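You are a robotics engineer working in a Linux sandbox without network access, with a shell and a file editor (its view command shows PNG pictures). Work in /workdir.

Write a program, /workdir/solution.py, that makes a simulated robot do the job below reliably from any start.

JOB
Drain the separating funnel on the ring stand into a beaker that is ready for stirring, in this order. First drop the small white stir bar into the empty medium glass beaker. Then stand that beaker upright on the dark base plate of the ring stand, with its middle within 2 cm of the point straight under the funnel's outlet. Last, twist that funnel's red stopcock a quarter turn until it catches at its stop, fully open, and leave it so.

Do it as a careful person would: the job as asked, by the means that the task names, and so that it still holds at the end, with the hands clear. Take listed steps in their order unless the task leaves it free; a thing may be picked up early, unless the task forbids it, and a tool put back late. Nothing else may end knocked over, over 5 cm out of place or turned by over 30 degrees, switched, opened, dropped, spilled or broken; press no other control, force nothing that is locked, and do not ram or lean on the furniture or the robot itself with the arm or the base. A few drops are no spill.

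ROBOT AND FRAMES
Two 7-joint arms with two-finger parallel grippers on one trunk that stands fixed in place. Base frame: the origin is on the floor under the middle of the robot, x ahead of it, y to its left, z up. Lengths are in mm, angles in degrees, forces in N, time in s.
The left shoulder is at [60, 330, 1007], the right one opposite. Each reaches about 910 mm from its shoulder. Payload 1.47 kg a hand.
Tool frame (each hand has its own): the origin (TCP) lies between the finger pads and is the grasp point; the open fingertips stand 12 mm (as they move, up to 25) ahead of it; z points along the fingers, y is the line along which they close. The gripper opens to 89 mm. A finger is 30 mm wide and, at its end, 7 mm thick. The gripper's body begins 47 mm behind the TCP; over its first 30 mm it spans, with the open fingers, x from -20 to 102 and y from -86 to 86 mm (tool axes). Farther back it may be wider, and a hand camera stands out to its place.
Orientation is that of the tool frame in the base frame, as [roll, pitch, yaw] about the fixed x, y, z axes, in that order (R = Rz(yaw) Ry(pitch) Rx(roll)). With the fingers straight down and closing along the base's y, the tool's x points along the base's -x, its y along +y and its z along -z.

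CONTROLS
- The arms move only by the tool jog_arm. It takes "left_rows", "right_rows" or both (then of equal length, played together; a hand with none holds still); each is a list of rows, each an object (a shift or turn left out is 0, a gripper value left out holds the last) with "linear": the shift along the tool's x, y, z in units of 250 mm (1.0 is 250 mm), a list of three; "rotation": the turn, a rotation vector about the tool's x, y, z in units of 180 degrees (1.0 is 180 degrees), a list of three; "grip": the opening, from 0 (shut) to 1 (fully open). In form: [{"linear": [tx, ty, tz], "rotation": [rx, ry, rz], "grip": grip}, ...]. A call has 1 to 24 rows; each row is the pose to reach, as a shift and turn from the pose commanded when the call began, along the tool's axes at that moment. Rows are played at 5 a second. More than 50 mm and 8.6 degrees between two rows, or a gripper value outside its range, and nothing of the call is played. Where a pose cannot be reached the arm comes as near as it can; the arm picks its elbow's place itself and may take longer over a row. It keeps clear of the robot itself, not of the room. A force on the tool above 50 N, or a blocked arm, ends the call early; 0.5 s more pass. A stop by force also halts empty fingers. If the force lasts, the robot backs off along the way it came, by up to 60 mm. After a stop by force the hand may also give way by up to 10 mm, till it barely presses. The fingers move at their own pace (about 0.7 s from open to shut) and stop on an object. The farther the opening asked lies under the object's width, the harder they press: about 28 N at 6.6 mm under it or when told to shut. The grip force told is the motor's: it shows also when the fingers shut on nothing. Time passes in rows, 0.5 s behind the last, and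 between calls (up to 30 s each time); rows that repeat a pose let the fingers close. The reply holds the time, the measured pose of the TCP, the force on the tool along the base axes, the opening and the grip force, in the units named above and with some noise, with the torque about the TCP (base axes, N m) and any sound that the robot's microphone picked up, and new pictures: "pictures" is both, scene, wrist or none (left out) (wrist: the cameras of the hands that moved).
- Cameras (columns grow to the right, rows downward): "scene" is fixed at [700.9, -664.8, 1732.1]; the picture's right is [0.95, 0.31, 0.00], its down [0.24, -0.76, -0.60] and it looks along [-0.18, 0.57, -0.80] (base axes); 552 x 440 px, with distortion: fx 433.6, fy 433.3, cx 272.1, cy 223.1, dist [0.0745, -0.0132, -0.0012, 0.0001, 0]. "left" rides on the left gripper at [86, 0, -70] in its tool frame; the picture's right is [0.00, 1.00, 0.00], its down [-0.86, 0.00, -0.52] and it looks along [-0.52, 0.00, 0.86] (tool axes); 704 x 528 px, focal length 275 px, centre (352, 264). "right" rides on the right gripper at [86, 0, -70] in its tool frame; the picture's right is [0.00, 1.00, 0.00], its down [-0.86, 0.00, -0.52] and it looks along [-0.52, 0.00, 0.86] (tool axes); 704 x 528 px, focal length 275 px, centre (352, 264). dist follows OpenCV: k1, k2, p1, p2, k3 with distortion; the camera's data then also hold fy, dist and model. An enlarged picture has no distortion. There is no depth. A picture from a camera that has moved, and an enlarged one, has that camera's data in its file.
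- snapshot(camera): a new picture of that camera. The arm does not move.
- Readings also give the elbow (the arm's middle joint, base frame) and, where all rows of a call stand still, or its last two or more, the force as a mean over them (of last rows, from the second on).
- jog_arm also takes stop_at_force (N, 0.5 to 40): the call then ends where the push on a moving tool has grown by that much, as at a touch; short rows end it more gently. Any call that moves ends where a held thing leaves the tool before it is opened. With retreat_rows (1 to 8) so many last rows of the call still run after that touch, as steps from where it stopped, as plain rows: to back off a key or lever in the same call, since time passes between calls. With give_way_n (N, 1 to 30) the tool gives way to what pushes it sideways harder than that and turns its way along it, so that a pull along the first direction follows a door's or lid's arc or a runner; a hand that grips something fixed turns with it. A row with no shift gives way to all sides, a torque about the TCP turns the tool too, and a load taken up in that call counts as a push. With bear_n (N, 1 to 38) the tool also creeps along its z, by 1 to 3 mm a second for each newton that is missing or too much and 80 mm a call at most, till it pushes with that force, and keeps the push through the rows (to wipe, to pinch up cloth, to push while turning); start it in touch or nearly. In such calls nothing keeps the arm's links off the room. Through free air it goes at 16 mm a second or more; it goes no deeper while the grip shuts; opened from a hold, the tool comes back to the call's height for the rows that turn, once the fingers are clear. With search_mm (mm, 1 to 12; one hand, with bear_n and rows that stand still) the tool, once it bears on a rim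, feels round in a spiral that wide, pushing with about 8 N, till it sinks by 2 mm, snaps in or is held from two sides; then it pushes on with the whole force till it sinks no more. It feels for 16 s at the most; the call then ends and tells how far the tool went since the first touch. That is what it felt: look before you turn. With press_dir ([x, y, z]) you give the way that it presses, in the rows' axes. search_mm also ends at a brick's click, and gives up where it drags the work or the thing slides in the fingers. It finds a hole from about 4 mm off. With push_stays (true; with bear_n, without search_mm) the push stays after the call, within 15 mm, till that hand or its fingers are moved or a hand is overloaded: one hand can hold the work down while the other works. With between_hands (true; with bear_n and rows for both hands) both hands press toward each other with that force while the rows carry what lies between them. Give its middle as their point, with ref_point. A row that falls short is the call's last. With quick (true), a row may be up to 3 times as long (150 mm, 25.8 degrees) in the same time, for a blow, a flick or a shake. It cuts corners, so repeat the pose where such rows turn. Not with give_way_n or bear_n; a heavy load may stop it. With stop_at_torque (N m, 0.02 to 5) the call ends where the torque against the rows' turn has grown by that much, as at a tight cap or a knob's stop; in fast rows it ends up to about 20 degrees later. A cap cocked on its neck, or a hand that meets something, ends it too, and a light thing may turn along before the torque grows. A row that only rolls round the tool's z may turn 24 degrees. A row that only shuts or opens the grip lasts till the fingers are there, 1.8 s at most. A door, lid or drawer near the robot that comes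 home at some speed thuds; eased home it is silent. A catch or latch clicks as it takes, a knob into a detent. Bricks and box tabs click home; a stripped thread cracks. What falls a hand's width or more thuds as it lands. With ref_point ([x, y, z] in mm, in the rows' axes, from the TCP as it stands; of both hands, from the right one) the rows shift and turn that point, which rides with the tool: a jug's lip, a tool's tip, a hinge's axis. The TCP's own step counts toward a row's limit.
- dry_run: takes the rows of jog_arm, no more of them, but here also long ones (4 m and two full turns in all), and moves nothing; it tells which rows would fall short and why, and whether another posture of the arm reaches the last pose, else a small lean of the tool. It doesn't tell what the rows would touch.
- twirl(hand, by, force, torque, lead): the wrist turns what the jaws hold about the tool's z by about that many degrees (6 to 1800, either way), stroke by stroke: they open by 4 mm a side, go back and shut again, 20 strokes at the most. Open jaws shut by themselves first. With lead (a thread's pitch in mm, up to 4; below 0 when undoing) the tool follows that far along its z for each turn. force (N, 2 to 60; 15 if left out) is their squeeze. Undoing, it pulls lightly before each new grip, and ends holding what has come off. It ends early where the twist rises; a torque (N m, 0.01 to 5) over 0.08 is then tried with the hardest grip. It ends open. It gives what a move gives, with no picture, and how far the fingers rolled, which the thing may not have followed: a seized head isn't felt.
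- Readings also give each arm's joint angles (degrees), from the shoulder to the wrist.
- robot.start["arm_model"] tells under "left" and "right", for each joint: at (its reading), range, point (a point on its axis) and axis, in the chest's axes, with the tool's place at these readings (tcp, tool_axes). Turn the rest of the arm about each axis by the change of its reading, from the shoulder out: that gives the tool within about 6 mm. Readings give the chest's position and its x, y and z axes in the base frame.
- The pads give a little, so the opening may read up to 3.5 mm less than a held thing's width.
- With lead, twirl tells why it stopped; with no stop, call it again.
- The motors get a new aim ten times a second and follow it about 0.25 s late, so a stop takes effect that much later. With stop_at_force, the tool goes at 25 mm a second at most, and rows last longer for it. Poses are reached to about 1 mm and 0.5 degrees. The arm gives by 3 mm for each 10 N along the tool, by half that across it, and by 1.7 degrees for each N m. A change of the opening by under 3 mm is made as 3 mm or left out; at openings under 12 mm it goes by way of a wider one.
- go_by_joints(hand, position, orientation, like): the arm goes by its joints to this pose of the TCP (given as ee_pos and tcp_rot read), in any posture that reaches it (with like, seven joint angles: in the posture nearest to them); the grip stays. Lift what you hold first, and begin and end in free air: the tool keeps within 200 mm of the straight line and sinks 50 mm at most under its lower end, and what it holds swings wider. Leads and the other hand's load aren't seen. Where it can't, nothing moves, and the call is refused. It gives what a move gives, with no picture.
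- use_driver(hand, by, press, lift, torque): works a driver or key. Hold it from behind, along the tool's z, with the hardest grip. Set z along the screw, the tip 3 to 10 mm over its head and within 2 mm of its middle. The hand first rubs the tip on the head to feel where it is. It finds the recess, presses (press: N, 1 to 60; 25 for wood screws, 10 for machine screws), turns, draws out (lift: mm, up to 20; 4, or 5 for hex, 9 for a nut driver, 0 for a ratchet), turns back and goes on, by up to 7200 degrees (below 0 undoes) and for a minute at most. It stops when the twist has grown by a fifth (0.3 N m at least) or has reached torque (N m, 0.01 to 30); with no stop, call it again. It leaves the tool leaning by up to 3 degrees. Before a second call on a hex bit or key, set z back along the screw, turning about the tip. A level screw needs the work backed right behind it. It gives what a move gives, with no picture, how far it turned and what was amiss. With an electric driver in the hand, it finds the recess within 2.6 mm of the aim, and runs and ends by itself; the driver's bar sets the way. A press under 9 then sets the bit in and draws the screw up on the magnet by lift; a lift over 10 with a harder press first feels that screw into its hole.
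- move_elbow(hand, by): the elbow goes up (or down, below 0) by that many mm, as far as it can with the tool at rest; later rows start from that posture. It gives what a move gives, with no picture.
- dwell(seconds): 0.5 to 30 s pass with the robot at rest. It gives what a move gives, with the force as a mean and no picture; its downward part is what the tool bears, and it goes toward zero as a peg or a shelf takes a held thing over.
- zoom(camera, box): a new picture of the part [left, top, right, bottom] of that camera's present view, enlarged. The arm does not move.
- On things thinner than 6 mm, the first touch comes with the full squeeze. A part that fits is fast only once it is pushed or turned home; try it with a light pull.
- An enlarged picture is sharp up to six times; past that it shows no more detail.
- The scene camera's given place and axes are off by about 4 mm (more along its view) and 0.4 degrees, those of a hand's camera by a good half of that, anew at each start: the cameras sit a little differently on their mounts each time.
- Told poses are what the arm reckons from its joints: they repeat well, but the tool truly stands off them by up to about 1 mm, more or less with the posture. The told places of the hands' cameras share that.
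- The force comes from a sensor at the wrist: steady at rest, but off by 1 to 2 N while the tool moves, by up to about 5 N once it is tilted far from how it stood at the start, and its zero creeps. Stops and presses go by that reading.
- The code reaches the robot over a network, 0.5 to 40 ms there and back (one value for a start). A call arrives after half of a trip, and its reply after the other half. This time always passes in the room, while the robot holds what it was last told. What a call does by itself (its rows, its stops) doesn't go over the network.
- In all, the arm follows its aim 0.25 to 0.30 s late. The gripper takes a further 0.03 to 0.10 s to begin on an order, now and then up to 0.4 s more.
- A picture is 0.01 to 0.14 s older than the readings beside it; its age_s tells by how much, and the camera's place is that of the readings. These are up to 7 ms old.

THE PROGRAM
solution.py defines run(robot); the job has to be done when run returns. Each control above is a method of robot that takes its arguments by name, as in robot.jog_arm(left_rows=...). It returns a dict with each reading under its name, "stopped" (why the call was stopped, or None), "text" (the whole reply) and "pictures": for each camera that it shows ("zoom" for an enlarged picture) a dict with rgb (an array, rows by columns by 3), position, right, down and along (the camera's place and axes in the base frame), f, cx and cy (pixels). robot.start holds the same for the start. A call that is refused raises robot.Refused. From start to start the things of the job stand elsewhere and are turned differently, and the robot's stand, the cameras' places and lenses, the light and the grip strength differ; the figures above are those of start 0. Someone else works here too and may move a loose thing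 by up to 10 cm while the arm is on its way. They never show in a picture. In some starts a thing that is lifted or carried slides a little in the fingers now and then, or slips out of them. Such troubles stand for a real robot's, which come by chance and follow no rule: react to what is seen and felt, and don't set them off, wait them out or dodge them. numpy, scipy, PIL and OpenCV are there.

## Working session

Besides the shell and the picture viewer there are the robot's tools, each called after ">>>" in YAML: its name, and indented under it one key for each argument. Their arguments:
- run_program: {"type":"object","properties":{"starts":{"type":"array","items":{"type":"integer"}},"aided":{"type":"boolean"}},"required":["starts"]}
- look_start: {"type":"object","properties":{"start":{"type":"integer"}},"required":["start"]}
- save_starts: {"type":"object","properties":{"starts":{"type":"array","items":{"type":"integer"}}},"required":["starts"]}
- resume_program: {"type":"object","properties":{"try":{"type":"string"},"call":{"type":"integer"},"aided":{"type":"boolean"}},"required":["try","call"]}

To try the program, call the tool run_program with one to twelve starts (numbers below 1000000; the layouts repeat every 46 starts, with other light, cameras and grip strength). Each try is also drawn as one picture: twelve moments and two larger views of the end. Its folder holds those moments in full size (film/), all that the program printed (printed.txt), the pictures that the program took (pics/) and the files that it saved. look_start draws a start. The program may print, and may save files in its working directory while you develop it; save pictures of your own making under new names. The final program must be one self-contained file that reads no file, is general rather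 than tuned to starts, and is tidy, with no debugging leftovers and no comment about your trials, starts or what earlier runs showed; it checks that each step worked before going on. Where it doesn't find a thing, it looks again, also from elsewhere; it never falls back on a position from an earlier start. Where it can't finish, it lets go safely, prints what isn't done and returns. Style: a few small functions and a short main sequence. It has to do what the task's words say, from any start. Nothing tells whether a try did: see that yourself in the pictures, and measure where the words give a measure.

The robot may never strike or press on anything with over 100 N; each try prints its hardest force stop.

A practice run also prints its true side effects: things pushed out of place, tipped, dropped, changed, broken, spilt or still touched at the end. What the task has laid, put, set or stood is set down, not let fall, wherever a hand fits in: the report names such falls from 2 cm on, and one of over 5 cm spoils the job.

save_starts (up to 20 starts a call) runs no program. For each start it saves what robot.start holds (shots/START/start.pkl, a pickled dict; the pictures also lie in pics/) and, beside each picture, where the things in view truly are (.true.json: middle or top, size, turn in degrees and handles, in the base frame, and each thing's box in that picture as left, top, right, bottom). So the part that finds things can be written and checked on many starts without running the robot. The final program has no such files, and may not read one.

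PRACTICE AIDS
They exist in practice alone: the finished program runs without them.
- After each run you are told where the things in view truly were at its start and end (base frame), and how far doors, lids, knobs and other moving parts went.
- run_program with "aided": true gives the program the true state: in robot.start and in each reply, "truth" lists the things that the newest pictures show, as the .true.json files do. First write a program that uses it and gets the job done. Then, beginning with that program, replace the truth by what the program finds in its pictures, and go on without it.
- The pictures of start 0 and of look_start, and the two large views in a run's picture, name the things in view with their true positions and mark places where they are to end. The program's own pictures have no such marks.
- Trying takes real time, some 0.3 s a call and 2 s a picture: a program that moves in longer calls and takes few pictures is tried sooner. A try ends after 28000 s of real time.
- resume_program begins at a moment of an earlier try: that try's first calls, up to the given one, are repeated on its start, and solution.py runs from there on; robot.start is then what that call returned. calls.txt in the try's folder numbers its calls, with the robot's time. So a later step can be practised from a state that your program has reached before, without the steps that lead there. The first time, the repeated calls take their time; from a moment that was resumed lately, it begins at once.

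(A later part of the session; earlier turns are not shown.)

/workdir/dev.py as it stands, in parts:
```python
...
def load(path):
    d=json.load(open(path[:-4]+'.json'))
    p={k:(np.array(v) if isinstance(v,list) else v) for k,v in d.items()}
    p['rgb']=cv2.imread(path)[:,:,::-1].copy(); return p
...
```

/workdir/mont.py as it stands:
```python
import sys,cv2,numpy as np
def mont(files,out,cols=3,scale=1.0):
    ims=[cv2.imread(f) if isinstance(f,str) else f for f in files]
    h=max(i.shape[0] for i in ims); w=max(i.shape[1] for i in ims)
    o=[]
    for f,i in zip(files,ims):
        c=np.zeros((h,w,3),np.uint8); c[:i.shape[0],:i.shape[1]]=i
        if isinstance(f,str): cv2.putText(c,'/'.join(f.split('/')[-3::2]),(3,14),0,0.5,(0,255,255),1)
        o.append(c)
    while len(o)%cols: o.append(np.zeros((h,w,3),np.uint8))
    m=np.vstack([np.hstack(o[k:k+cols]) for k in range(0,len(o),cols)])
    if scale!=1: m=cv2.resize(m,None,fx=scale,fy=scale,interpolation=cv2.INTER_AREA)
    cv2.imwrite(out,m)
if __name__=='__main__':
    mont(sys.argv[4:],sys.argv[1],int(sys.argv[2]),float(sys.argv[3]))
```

```bash
cd /workdir; d=$(ls -d runs/*_start5 | tail -1); cat $d/printed.txt | cut -c1-200
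```

```text
  t=2.0 l n=7 p=[400.2, 200.6, 1230.1] q=[54, -46, -11, 124, -37, 72, -133] F=[0.8, -0.2, -0.6] T=[0.0, 0.0, 0.04] w=88.9 0.1  
  t=3.8 r n=6 p=[400.0, -199.9, 1230.1] q=[64, -47, -15, 124, -42, 76, -128] F=[-0.4, 0.5, 0.9] T=[-0.05, -0.01, -0.06] w=88.9 0.0  
  t=6.4 l n=10 p=[460.9, 298.8, 1160.9] q=[42, -15, -31, 98, -8, 94, -109] F=[0.3, -0.2, -0.1] T=[0.02, 0.05, 0.0] w=88.9 0.0  
  t=10.0 l n=15 p=[460.0, 299.9, 1159.4] q=[30, -13, -22, 98, -5, 94, -1] F=[0.4, -0.1, -0.2] T=[0.02, 0.06, 0.0] w=88.9 0.0  
  t=11.9 r n=7 p=[570.9, -270.0, 1151.2] q=[70, -12, -52, 100, -21, 71, -145] F=[-0.8, 0.1, 0.4] T=[-0.02, -0.13, -0.02] w=88.9 0.1  
  t=14.0 r n=6 p=[569.1, -109.0, 1149.2] q=[72, 6, -46, 88, -9, 74, -137] F=[-0.5, 0.2, -0.1] T=[-0.02, -0.1, -0.02] w=88.9 0.1  
  t=15.6 l n=5 p=[609.5, 280.4, 1129.6] q=[28, -5, -21, 104, -6, 56, 9] F=[0.3, 0.0, 0.0] T=[-0.02, -0.01, 0.01] w=88.9 0.1  
meeting [-108. -160.    0.] 12
  t=17.4 r n=6 p=[593.2, -126.5, 1071.5] q=[70, -11, -44, 126, -76, 29, -94] F=[-0.2, 0.6, 0.4] T=[-0.04, -0.02, -0.12] w=88.9 0.1  
  t=18.8 r n=3 p=[631.1, -129.2, 1011.2] q=[66, 5, -48, 122, -81, 15, -83] F=[-0.4, 0.5, 0.1] T=[-0.03, -0.08, -0.09] w=88.9 0.1  
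  t=22.3 r n=15 p=[687.0, -130.0, 971.3] q=[58, 22, -48, 111, -81, 3, -77] F=[-0.1, 0.3, 0.5] T=[0.0, -0.01, -0.06] w=88.9 0.0  
  t=24.1 r n=1 p=[687.0, -130.1, 971.4] q=[58, 23, -48, 111, -81, 3, -77] F=[-0.4, 0.2, 0.5] T=[0.01, -0.02, -0.06] w=65.9 28.1  
  t=25.2 r n=3 p=[687.4, -130.5, 997.6] q=[55, 18, -42, 112, -70, 6, -90] F=[-0.5, 0.5, -0.6] T=[-0.02, -0.04, -0.1] w=65.9 27.5  
  t=27.0 r n=6 p=[624.7, -130.7, 997.1] q=[63, 5, -45, 123, -89, 12, -77] F=[-0.3, 0.4, -0.2] T=[-0.01, 0.03, -0.08] w=65.9 27.3  
  t=28.4 r n=4 p=[624.4, -89.6, 997.2] q=[63, 8, -43, 120, -86, 12, -80] F=[-0.1, 0.4, -0.3] T=[-0.01, 0.02, -0.08] w=65.9 28.2  
  t=29.3 r n=2 p=[624.5, -90.0, 997.3] q=[63, 8, -43, 120, -86, 11, -80] F=[-0.1, 0.2, -0.3] T=[0.0, 0.01, -0.07] w=65.9 27.9  
  t=34.6 r n=24 p=[624.9, -90.0, 971.4] q=[67, 13, -47, 119, -96, 9, -67] F=[-0.2, 0.4, 0.4] T=[0.0, -0.08, -0.1] w=65.9 27.5 stopped in row 24 (right hand): the force on the tool changed by as much a
  t=35.5 r n=1 p=[624.9, -90.1, 971.5] q=[66, 13, -47, 119, -93, 8, -69] F=[-0.2, 0.6, 0.7] T=[-0.03, -0.01, -0.12] w=88.9 0.0  
  t=37.3 r n=6 p=[567.3, -93.3, 1010.8] q=[71, -6, -44, 131, -89, 23, -80] F=[-0.3, 0.6, 0.2] T=[-0.03, -0.05, -0.1] w=88.9 0.0  
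  t=38.5 r n=3 p=[529.7, -94.6, 1071.4] q=[74, -21, -38, 134, -80, 36, -92] F=[-0.3, 0.4, 0.5] T=[-0.02, -0.02, -0.08] w=88.9 0.0  
  t=40.2 r n=6 p=[510.0, -260.2, 1120.3] q=[65, -40, -35, 134, -64, 60, -110] F=[-0.3, 0.4, 0.3] T=[-0.02, -0.04, -0.07] w=88.9 0.0  
bar grasp [-118.  114.    4.] -42.0 cost 1.4 yaw -42 tilt 0 (np.float64(22.0), True)
  t=42.5 l n=8 p=[622.0, 183.0, 970.8] q=[27, 22, -15, 88, 6, 70, -31] F=[0.2, -0.4, 0.0] T=[0.05, 0.03, 0.0] w=21.4 0.0  
bar grasp [-118.  114.    4.] -42.0 cost 1.4 yaw -42 tilt 0 (np.float64(22.0), True)
  t=43.5 l n=2 p=[622.0, 184.1, 971.4] q=[27, 22, -15, 88, 6, 70, -31] F=[0.3, 0.0, 0.1] T=[-0.01, 0.05, 0.0] w=21.4 0.1  
  t=44.9 l n=4 p=[622.3, 183.6, 934.7] q=[26, 23, -14, 92, 6, 65, -32] F=[0.1, -0.2, 0.1] T=[0.02, 0.02, 0.0] w=21.4 0.0  
  t=47.7 l n=11 p=[622.4, 184.2, 925.3] q=[26, 24, -14, 93, 6, 64, -32] F=[0.5, -0.6, 0.7] T=[0.1, 0.09, 0.0] w=21.8 0.3 stopped in row 11 (left hand): the force on the tool changed by as much as was 
  t=48.7 l n=2 p=[622.5, 184.4, 926.1] q=[26, 24, -14, 93, 6, 64, -32] F=[0.4, -0.7, -0.2] T=[0.1, 0.06, 0.0] w=21.4 0.1  
  t=49.6 l n=1 p=[622.5, 184.4, 926.1] q=[26, 24, -14, 93, 6, 64, -32] F=[0.3, -0.7, -0.1] T=[0.11, 0.05, 0.0] w=8.6 27.9  
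  t=51.2 l n=5 p=[622.3, 184.1, 951.6] q=[26, 23, -14, 90, 6, 68, -31] F=[0.2, -0.6, -0.4] T=[0.09, 0.03, 0.0] w=8.6 28.0  
  t=52.1 l n=2 p=[631.7, 184.4, 954.2] q=[26, 24, -14, 87, 6, 69, -32] F=[0.5, -0.4, 0.0] T=[0.06, 0.08, 0.0] w=8.6 27.3  
  t=53.5 l n=4 p=[631.8, 184.5, 955.9] q=[20, 19, -10, 97, 13, 58, -55] F=[0.3, -0.3, 0.0] T=[0.03, 0.04, 0.0] w=8.6 28.1  
  t=55.5 l n=7 p=[631.9, 79.8, 954.3] q=[27, 25, -6, 89, 10, 59, -44] F=[-0.1, -0.4, -0.3] T=[0.03, -0.02, 0.0] w=8.6 28.1  
  t=57.2 l n=6 p=[632.0, 39.4, 1039.9] q=[29, 28, -5, 70, 9, 75, -38] F=[-0.3, -0.4, -0.3] T=[0.04, -0.04, 0.01] w=8.6 27.7  
  t=59.4 l n=8 p=[629.9, -86.3, 1039.1] q=[40, 42, -8, 48, 5, 77, -2] F=[0.3, 0.3, -0.2] T=[-0.07, 0.04, -0.01] w=8.6 27.8  
  t=60.4 l n=2 p=[622.1, -82.2, 1033.6] q=[40, 39, -8, 55, 6, 74, -2] F=[-0.1, -0.1, -0.3] T=[-0.01, -0.02, 0.01] w=8.6 28.3  
  t=64.4 l n=17 p=[633.2, -90.1, 971.7] q=[42, 42, -10, 60, 8, 66, -3] F=[0.3, -0.2, -0.5] T=[0.01, 0.02, 0.0] w=8.6 27.5  
  t=65.3 l n=1 p=[633.4, -89.9, 973.3] q=[42, 42, -10, 60, 8, 67, -3] F=[0.8, -0.4, 2.2] T=[0.04, 0.04, 0.01] w=16.8 0.1  
  t=67.1 l n=6 p=[619.7, -81.4, 1041.3] q=[42, 39, -10, 54, 7, 76, -2] F=[0.0, -0.5, -0.6] T=[0.05, -0.02, 0.02] w=17.2 0.1  
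  t=69.0 l n=6 p=[519.4, 70.5, 1099.5] q=[41, 0, -12, 99, 2, 69, -8] F=[0.3, -0.4, -0.3] T=[0.03, 0.03, 0.0] w=17.2 0.0  
  t=71.8 l n=10 p=[510.0, 400.3, 1129.1] q=[24, -14, -29, 106, -6, 76, -4] F=[0.3, -0.1, -0.6] T=[0.01, 0.02, 0.01] w=17.2 0.0  
  t=73.5 r n=6 p=[530.8, -94.3, 1071.5] q=[72, -20, -37, 134, -80, 36, -93] F=[0.0, 0.9, 0.2] T=[-0.04, -0.05, -0.14] w=88.9 0.0  
  t=74.7 r n=3 p=[569.4, -93.1, 1010.9] q=[70, -6, -42, 130, -89, 22, -80] F=[-0.3, 0.5, 0.6] T=[-0.03, -0.01, -0.09] w=88.9 0.0  
  t=78.3 r n=15 p=[625.7, -89.4, 971.2] q=[64, 13, -44, 119, -95, 8, -68] F=[-0.1, 0.2, 0.6] T=[0.0, 0.01, -0.03] w=88.9 0.1  
  t=80.0 r n=1 p=[625.4, -89.2, 971.0] q=[66, 13, -47, 119, -95, 8, -67] F=[0.0, 0.5, 0.5] T=[0.01, -0.04, -0.06] w=65.9 27.8  
  t=81.2 r n=3 p=[625.3, -88.8, 996.9] q=[66, 9, -46, 120, -85, 11, -79] F=[-0.3, 0.3, -0.6] T=[0.0, -0.01, -0.06] w=65.9 27.4  
  t=82.1 r n=2 p=[625.2, -88.7, 997.9] q=[66, 9, -46, 120, -83, 11, -81] F=[-0.2, 0.3, -0.4] T=[-0.01, 0.01, -0.07] w=65.9 27.2  
  t=85.1 r n=12 p=[625.1, 67.8, 997.0] q=[62, 22, -32, 106, -65, 8, -96] F=[0.1, 0.5, -0.3] T=[-0.03, 0.02, -0.08] w=65.5 26.6  
  t=87.5 r n=9 p=[732.8, 68.8, 997.1] q=[44, 37, -18, 83, -46, 13, -114] F=[-0.4, 0.6, -0.4] T=[-0.04, -0.03, -0.13] w=65.5 26.9  
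  t=89.7 r n=17 p=[733.0, 69.4, 992.4] q=[44, 38, -18, 83, -47, 12, -113] F=[-0.3, 0.6, 0.9] T=[-0.02, -0.08, -0.09] w=65.5 26.4 stopped in row 9 (right hand): the force on the tool changed by as much
  t=90.7 r n=1 p=[733.0, 69.4, 992.3] q=[44, 38, -18, 83, -47, 12, -113] F=[-0.4, 0.4, 0.3] T=[-0.02, -0.06, -0.08] w=88.9 0.1  
  t=92.4 r n=6 p=[676.2, 59.0, 1032.3] q=[51, 25, -21, 96, -53, 14, -108] F=[-0.1, 0.5, 0.2] T=[-0.03, -0.05, -0.09] w=88.9 0.1  
  t=93.6 r n=3 p=[639.2, 52.1, 1091.7] q=[52, 14, -18, 101, -51, 21, -113] F=[-0.1, 0.4, 0.4] T=[-0.04, -0.01, -0.09] w=88.9 0.0  
  t=94.6 r n=2 p=[626.8, 49.5, 1084.7] q=[52, 13, -18, 104, -52, 21, -112] F=[-0.2, 0.4, 0.6] T=[-0.03, 0.0, -0.08] w=88.9 0.1  
  t=95.8 r n=3 p=[664.5, 55.9, 1023.0] q=[51, 23, -21, 99, -58, 14, -104] F=[-0.3, 0.3, 0.5] T=[-0.03, -0.04, -0.07] w=88.9 0.1  
  t=99.3 r n=15 p=[719.2, 68.5, 982.8] q=[44, 36, -17, 87, -53, 12, -108] F=[0.0, 0.2, 0.6] T=[-0.03, 0.01, -0.06] w=88.9 0.0  
  t=101.1 r n=1 p=[719.2, 68.4, 982.9] q=[44, 36, -18, 87, -53, 12, -108] F=[-0.1, 0.5, 0.6] T=[-0.04, 0.01, -0.07] w=67.1 27.6  
  t=102.0 r n=2 p=[719.3, 68.8, 996.3] q=[43, 35, -16, 86, -52, 14, -111] F=[-0.3, 0.4, -0.8] T=[-0.03, -0.04, -0.1] w=67.1 27.8  
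  t=104.2 r n=8 p=[623.7, 67.5, 997.5] q=[59, 21, -29, 106, -69, 9, -92] F=[0.0, 0.5, -0.5] T=[-0.04, 0.01, -0.09] w=67.1 28.3  
  t=105.1 r n=2 p=[624.2, 69.7, 996.4] q=[58, 22, -27, 105, -67, 9, -95] F=[0.0, 0.2, -0.8] T=[-0.02, -0.03, -0.05] w=67.1 27.8  
  t=107.5 r n=9 p=[732.1, 68.8, 997.5] q=[43, 37, -16, 83, -49, 14, -112] F=[-0.5, 0.3, -0.6] T=[-0.02, -0.04, -0.07] w=67.1 27.7  
  t=111.0 r n=17 p=[732.2, 69.3, 983.0] q=[43, 38, -17, 83, -51, 12, -110] F=[0.0, 0.3, 1.3] T=[-0.01, 0.07, -0.06] w=67.1 27.7 stopped in row 15 (right hand): the force on the tool changed by as much
  t=111.9 r n=1 p=[732.2, 69.3, 983.0] q=[43, 38, -17, 83, -51, 12, -110] F=[-0.1, 0.3, 0.7] T=[-0.03, 0.01, -0.06] w=88.9 0.1  
  t=113.7 r n=6 p=[675.4, 58.6, 1022.9] q=[49, 25, -20, 96, -57, 14, -105] F=[-0.2, 0.1, 0.7] T=[-0.02, 0.0, -0.06] w=88.9 0.1  
  t=114.9 r n=3 p=[638.4, 52.3, 1082.7] q=[50, 15, -16, 101, -54, 21, -111] F=[-0.2, 0.4, 0.5] T=[-0.04, -0.02, -0.08] w=88.9 0.0  
  t=116.3 r n=4 p=[571.1, 29.9, 1105.6] q=[65, 3, -19, 116, -96, 44, -65] F=[-0.4, 0.5, 0.9] T=[0.01, 0.07, -0.12] w=88.9 0.1  
  t=117.6 r n=3 p=[609.6, 71.2, 1083.0] q=[65, 18, -19, 108, -114, 54, -44] F=[-0.2, 0.6, 0.6] T=[0.03, 0.06, -0.13] w=88.9 0.0  
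  t=120.9 r n=13 p=[610.0, 69.1, 1083.9] q=[62, 17, -15, 108, -116, 55, 45] F=[-0.1, 0.3, 0.8] T=[0.03, 0.07, -0.09] w=21.4 0.0  
  t=122.2 r n=3 p=[675.5, 70.6, 1084.7] q=[56, 26, -16, 96, -116, 47, 45] F=[0.0, 0.8, 1.2] T=[0.04, 0.13, -0.16] w=21.4 0.1  
  t=124.5 r n=9 p=[698.8, 70.1, 1084.5] q=[54, 30, -16, 91, -116, 45, 44] F=[-0.3, 0.5, 0.7] T=[0.03, 0.05, -0.13] w=21.4 0.1  
  t=125.5 r n=1 p=[696.3, 70.6, 1084.2] q=[54, 29, -16, 92, -116, 45, 44] F=[-3.3, -0.4, 1.0] T=[0.06, 0.08, -0.16] w=5.9 26.7  
  t=126.9 r n=4 p=[696.4, 70.6, 1084.4] q=[53, 29, -15, 92, -117, 45, 54] F=[-4.6, -0.8, 1.3] T=[0.02, 0.05, -0.27] w=5.9 28.0  
  t=128.3 r n=4 p=[696.6, 70.6, 1084.7] q=[54, 29, -16, 91, -116, 45, 64] F=[-4.2, -0.7, 1.4] T=[0.01, 0.13, -0.17] w=5.9 27.2  
  t=129.6 r n=4 p=[696.9, 70.6, 1084.8] q=[53, 29, -15, 92, -116, 45, 74] F=[-2.4, 0.6, 1.3] T=[0.01, -0.13, 0.28] w=5.9 27.2  
  t=131.0 r n=4 p=[697.0, 70.6, 1084.8] q=[52, 29, -14, 92, -117, 46, 84] F=[-2.8, 2.2, 2.5] T=[0.01, 0.15, -0.22] w=5.9 27.2  
  t=132.3 r n=4 p=[697.1, 70.5, 1084.9] q=[51, 29, -13, 92, -118, 46, 94] F=[-2.7, 1.8, 2.5] T=[0.01, 0.06, -0.19] w=5.9 27.2  
  t=133.7 r n=4 p=[697.2, 70.4, 1085.0] q=[50, 29, -12, 92, -118, 46, 104] F=[-2.9, 1.6, 2.5] T=[0.02, -0.08, -0.12] w=5.9 27.0  
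  t=135.1 r n=4 p=[697.2, 70.4, 1085.1] q=[49, 29, -10, 92, -118, 47, 114] F=[-3.8, 0.7, 2.1] T=[0.01, -0.11, -0.16] w=5.9 27.3  
  t=136.4 r n=4 p=[697.3, 70.3, 1085.1] q=[48, 29, -9, 92, -118, 47, 124] F=[-3.4, 0.2, 2.0] T=[0.03, -0.13, -0.13] w=5.9 27.1  
  t=137.6 r n=3 p=[697.4, 70.3, 1085.2] q=[48, 29, -9, 92, -119, 47, 126] F=[-3.4, 0.6, 2.1] T=[0.02, -0.01, -0.14] w=5.9 27.5  
  t=138.8 r n=3 p=[697.4, 70.3, 1085.2] q=[48, 29, -8, 92, -119, 47, 130] F=[-3.8, 0.6, 2.0] T=[0.02, -0.03, -0.12] w=5.9 27.3  
  t=139.9 r n=3 p=[697.6, 70.4, 1085.2] q=[48, 29, -8, 92, -119, 48, 132] F=[-3.8, 0.3, 1.7] T=[0.01, -0.21, -0.11] w=5.9 27.1  
  t=141.2 r n=3 p=[697.7, 70.4, 1085.2] q=[48, 29, -8, 92, -119, 48, 134] F=[-0.5, 1.4, 1.4] T=[-0.09, 0.13, -0.08] w=5.9 27.0 stopped in row 3 (right hand): the torque grew by the amount asked; the c
  t=142.2 r n=1 p=[697.7, 70.3, 1085.2] q=[48, 29, -8, 92, -119, 48, 134] F=[-0.1, 0.5, 0.8] T=[0.03, 0.06, -0.11] w=21.8 0.0  
  t=144.1 r n=7 p=[637.5, 69.8, 1085.3] q=[52, 20, -6, 104, -118, 54, 135] F=[-0.2, 0.7, 0.9] T=[0.03, 0.09, -0.14] w=21.8 0.1  
```

View /workdir/runs/008_start5/film.png

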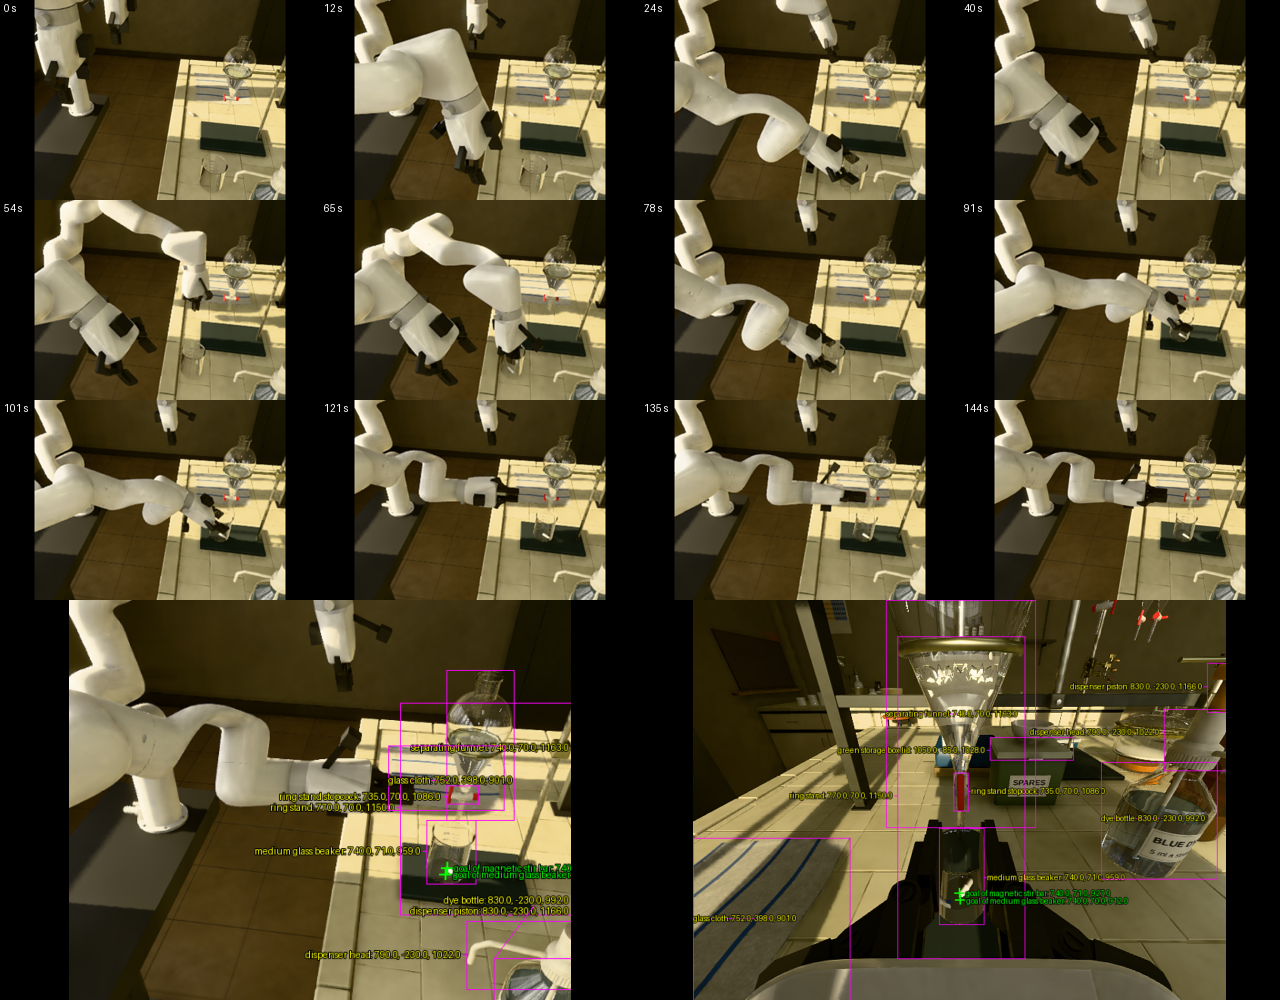

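```bash
cd /workdir; ls runs/008_start5 runs/008_start5/pics | grep -v json | tr '\n' ' '; python3 -c "
import pickle
for s in pickle.load(open('runs/008_start5/seen.pkl','rb')):
    print(s['tag'],s['time'],round(s['f']),[(t['name'][:12],t.get('centre'),t.get('tilt')) for t in s['truth'] or [] if t['name'][:3] in ('mag','med','sep')])
"; python3 mont.py pics/a.png 4 0.75 $(ls runs/008_start5/pics/*.png | grep -v 000_ | head -16);python3 mont.py pics/b.png 4 .75 $(ls runs/008_start5/pics/*.png | grep -v 000_ | tail -n +17 | head -24)
```

```text
runs/008_start5: calls.txt film film.png pics printed.txt seen.pkl solution.py  runs/008_start5/pics: 000_left.png 000_right.png 000_scene.png 003_left.png 004_zoom.png 005_right.png 006_zoom.png 012_right.png 014_right.png 015_zoom.png 017_left.png 018_zoom.png 021_right.png 022_zoom.png 037_right.png 038_zoom.png 042_left.png 043_zoom.png 058_left.png 059_zoom.png 065_left.png 066_zoom.png 071_right.png 072_zoom.png 087_right.png 088_zoom.png 090_right.png 091_zoom.png 107_right.png 108_zoom.png 111_right.png 112_zoom.png 115_right.png 116_zoom.png 117_right.png 118_zoom.png 121_right.png 122_zoom.png 141_right.png 142_zoom.png 143_right.png 144_zoom.png stand None 275 [('magnetic sti', [622.0, 184.0, 904.0], 0), ('medium glass', [695.0, -131.0, 947.0], 0), ('separating f', [740.0, 70.0, 1161.0], 0)]
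stand None 1649 [('magnetic sti', [622.0, 184.0, 904.0], 0), ('medium glass', [695.0, -131.0, 947.0], 0), ('separating f', [740.0, 70.0, 1161.0], 0)]
stand None 275 [('magnetic sti', [622.0, 184.0, 904.0], 0), ('medium glass', [695.0, -131.0, 947.0], 0), ('separating f', [740.0, 70.0, 1161.0], 0)]
stand None 1649 [('magnetic sti', [622.0, 184.0, 904.0], 0), ('medium glass', [695.0, -131.0, 947.0], 0), ('separating f', [740.0, 70.0, 1161.0], 0)]
beaker_survey None 275 [('magnetic sti', [622.0, 184.0, 904.0], 0), ('medium glass', [695.0, -131.0, 947.0], 0), ('separating f', [740.0, 70.0, 1161.0], 0)]
beaker_survey None 275 [('magnetic sti', [622.0, 184.0, 904.0], 0), ('medium glass', [695.0, -131.0, 947.0], 0), ('separating f', [740.0, 70.0, 1161.0], 0)]
beaker_spot None 1008 [('magnetic sti', [622.0, 184.0, 904.0], 0), ('medium glass', [695.0, -131.0, 947.0], 0), ('separating f', [740.0, 70.0, 1161.0], 0)]
bar_survey None 275 [('magnetic sti', [622.0, 184.0, 904.0], 0), ('medium glass', [695.0, -131.0, 947.0], 0), ('separating f', [740.0, 70.0, 1161.0], 0)]
bar_spot None 1649 [('magnetic sti', [622.0, 184.0, 904.0], 0), ('medium glass', [695.0, -131.0, 947.0], 0), ('separating f', [740.0, 70.0, 1161.0], 0)]
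beaker_spot None 275 [('magnetic sti', [622.0, 184.0, 904.0], 0), ('medium glass', [695.0, -131.0, 947.0], 0), ('separating f', [740.0, 70.0, 1161.0], 0)]
beaker_spot None 665 [('magnetic sti', [622.0, 184.0, 904.0], 0), ('medium glass', [695.0, -131.0, 947.0], 0), ('separating f', [740.0, 70.0, 1161.0], 0)]
beaker_spot None 275 [('magnetic sti', [622.0, 184.0, 904.0], 0), ('medium glass', [633.0, -90.0, 947.0], 0), ('separating f', [740.0, 70.0, 1161.0], 0)]
beaker_spot None 669 [('magnetic sti', [622.0, 184.0, 904.0], 0), ('medium glass', [633.0, -90.0, 947.0], 0), ('separating f', [740.0, 70.0, 1161.0], 0)]
bar_spot None 275 [('magnetic sti', [622.0, 184.0, 904.0], 0), ('medium glass', [633.0, -90.0, 947.0], 0), ('separating f', [740.0, 70.0, 1161.0], 0)]
bar_spot None 942 [('magnetic sti', [622.0, 184.0, 904.0], 0), ('medium glass', [633.0, -90.0, 947.0], 0), ('separating f', [740.0, 70.0, 1161.0], 0)]
beaker_spot None 275 [('magnetic sti', [633.0, -89.0, 1018.0], 13), ('medium glass', [633.0, -90.0, 947.0], 0), ('separating f', [740.0, 70.0, 1161.0], 0)]
beaker_spot None 566 [('magnetic sti', [633.0, -89.0, 1018.0], 13), ('medium glass', [633.0, -90.0, 947.0], 0), ('separating f', [740.0, 70.0, 1161.0], 0)]
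bar_in None 275 [('magnetic sti', [633.0, -96.0, 908.0], 157), ('medium glass', [633.0, -89.0, 947.0], 0), ('separating f', [740.0, 70.0, 1161.0], 0)]
bar_in None 1116 [('magnetic sti', [633.0, -96.0, 908.0], 157), ('medium glass', [633.0, -89.0, 947.0], 0), ('separating f', [740.0, 70.0, 1161.0], 0)]
beaker_spot None 275 [('magnetic sti', [633.0, -96.0, 908.0], 157), ('medium glass', [633.0, -89.0, 947.0], 0), ('separating f', [740.0, 70.0, 1161.0], 0)]
beaker_spot None 667 [('magnetic sti', [633.0, -96.0, 908.0], 157), ('medium glass', [633.0, -89.0, 947.0], 0), ('separating f', [740.0, 70.0, 1161.0], 0)]
beaker_spot None 275 [('magnetic sti', [738.0, 61.0, 920.0], 157), ('medium glass', [727.0, 69.0, 959.0], 0), ('separating f', [740.0, 70.0, 1162.0], 0)]
beaker_spot None 669 [('magnetic sti', [738.0, 61.0, 920.0], 157), ('medium glass', [727.0, 69.0, 959.0], 0), ('separating f', [740.0, 70.0, 1162.0], 0)]
beaker_spot None 275 [('magnetic sti', [738.0, 61.0, 920.0], 157), ('medium glass', [727.0, 69.0, 959.0], 0), ('separating f', [740.0, 70.0, 1162.0], 0)]
beaker_spot None 672 [('magnetic sti', [738.0, 61.0, 920.0], 157), ('medium glass', [727.0, 69.0, 959.0], 0), ('separating f', [740.0, 70.0, 1162.0], 0)]
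beaker_spot None 275 [('magnetic sti', [751.0, 62.0, 920.0], 157), ('medium glass', [740.0, 71.0, 959.0], 0), ('separating f', [740.0, 70.0, 1162.0], 0)]
beaker_spot None 669 [('magnetic sti', [751.0, 62.0, 920.0], 157), ('medium glass', [740.0, 71.0, 959.0], 0), ('separating f', [740.0, 70.0, 1162.0], 0)]
handle None 275 [('magnetic sti', [751.0, 62.0, 920.0], 157), ('medium glass', [740.0, 71.0, 959.0], 0), ('separating f', [740.0, 70.0, 1162.0], 0)]
handle None 1649 [('magnetic sti', [751.0, 62.0, 920.0], 157), ('medium glass', [740.0, 71.0, 959.0], 0), ('separating f', [740.0, 70.0, 1162.0], 0)]
handle None 275 [('magnetic sti', [751.0, 62.0, 920.0], 157), ('medium glass', [740.0, 71.0, 959.0], 0), ('separating f', [740.0, 70.0, 1162.0], 0)]
handle None 1649 [('magnetic sti', [751.0, 62.0, 920.0], 157), ('medium glass', [740.0, 71.0, 959.0], 0), ('separating f', [740.0, 70.0, 1162.0], 0)]
beaker_spot None 275 [('magnetic sti', [751.0, 62.0, 920.0], 157), ('medium glass', [740.0, 71.0, 959.0], 0), ('separating f', [740.0, 70.0, 1162.0], 0)]
beaker_spot None 663 [('magnetic sti', [751.0, 62.0, 920.0], 157), ('medium glass', [740.0, 71.0, 959.0], 0), ('separating f', [740.0, 70.0, 1162.0], 0)]
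beaker_spot None 275 [('magnetic sti', [751.0, 62.0, 920.0], 157), ('medium glass', [740.0, 71.0, 959.0], 0), ('separating f', [740.0, 70.0, 1162.0], 0)]
beaker_spot None 429 [('magnetic sti', [751.0, 62.0, 920.0], 157), ('medium glass', [740.0, 71.0, 959.0], 0), ('separating f', [740.0, 70.0, 1162.0], 0)]
handle None 275 [('magnetic sti', [751.0, 62.0, 920.0], 157), ('medium glass', [740.0, 71.0, 959.0], 0), ('separating f', [740.0, 70.0, 1163.0], 1)]
handle None 1548 [('magnetic sti', [751.0, 62.0, 920.0], 157), ('medium glass', [740.0, 71.0, 959.0], 0), ('separating f', [740.0, 70.0, 1163.0], 1)]
beaker_spot None 275 [('magnetic sti', [751.0, 62.0, 920.0], 157), ('medium glass', [740.0, 71.0, 959.0], 0), ('separating f', [740.0, 70.0, 1163.0], 1)]
beaker_spot None 803 [('magnetic sti', [751.0, 62.0, 920.0], 157), ('medium glass', [740.0, 71.0, 959.0], 0), ('separating f', [740.0, 70.0, 1163.0], 1)]
```

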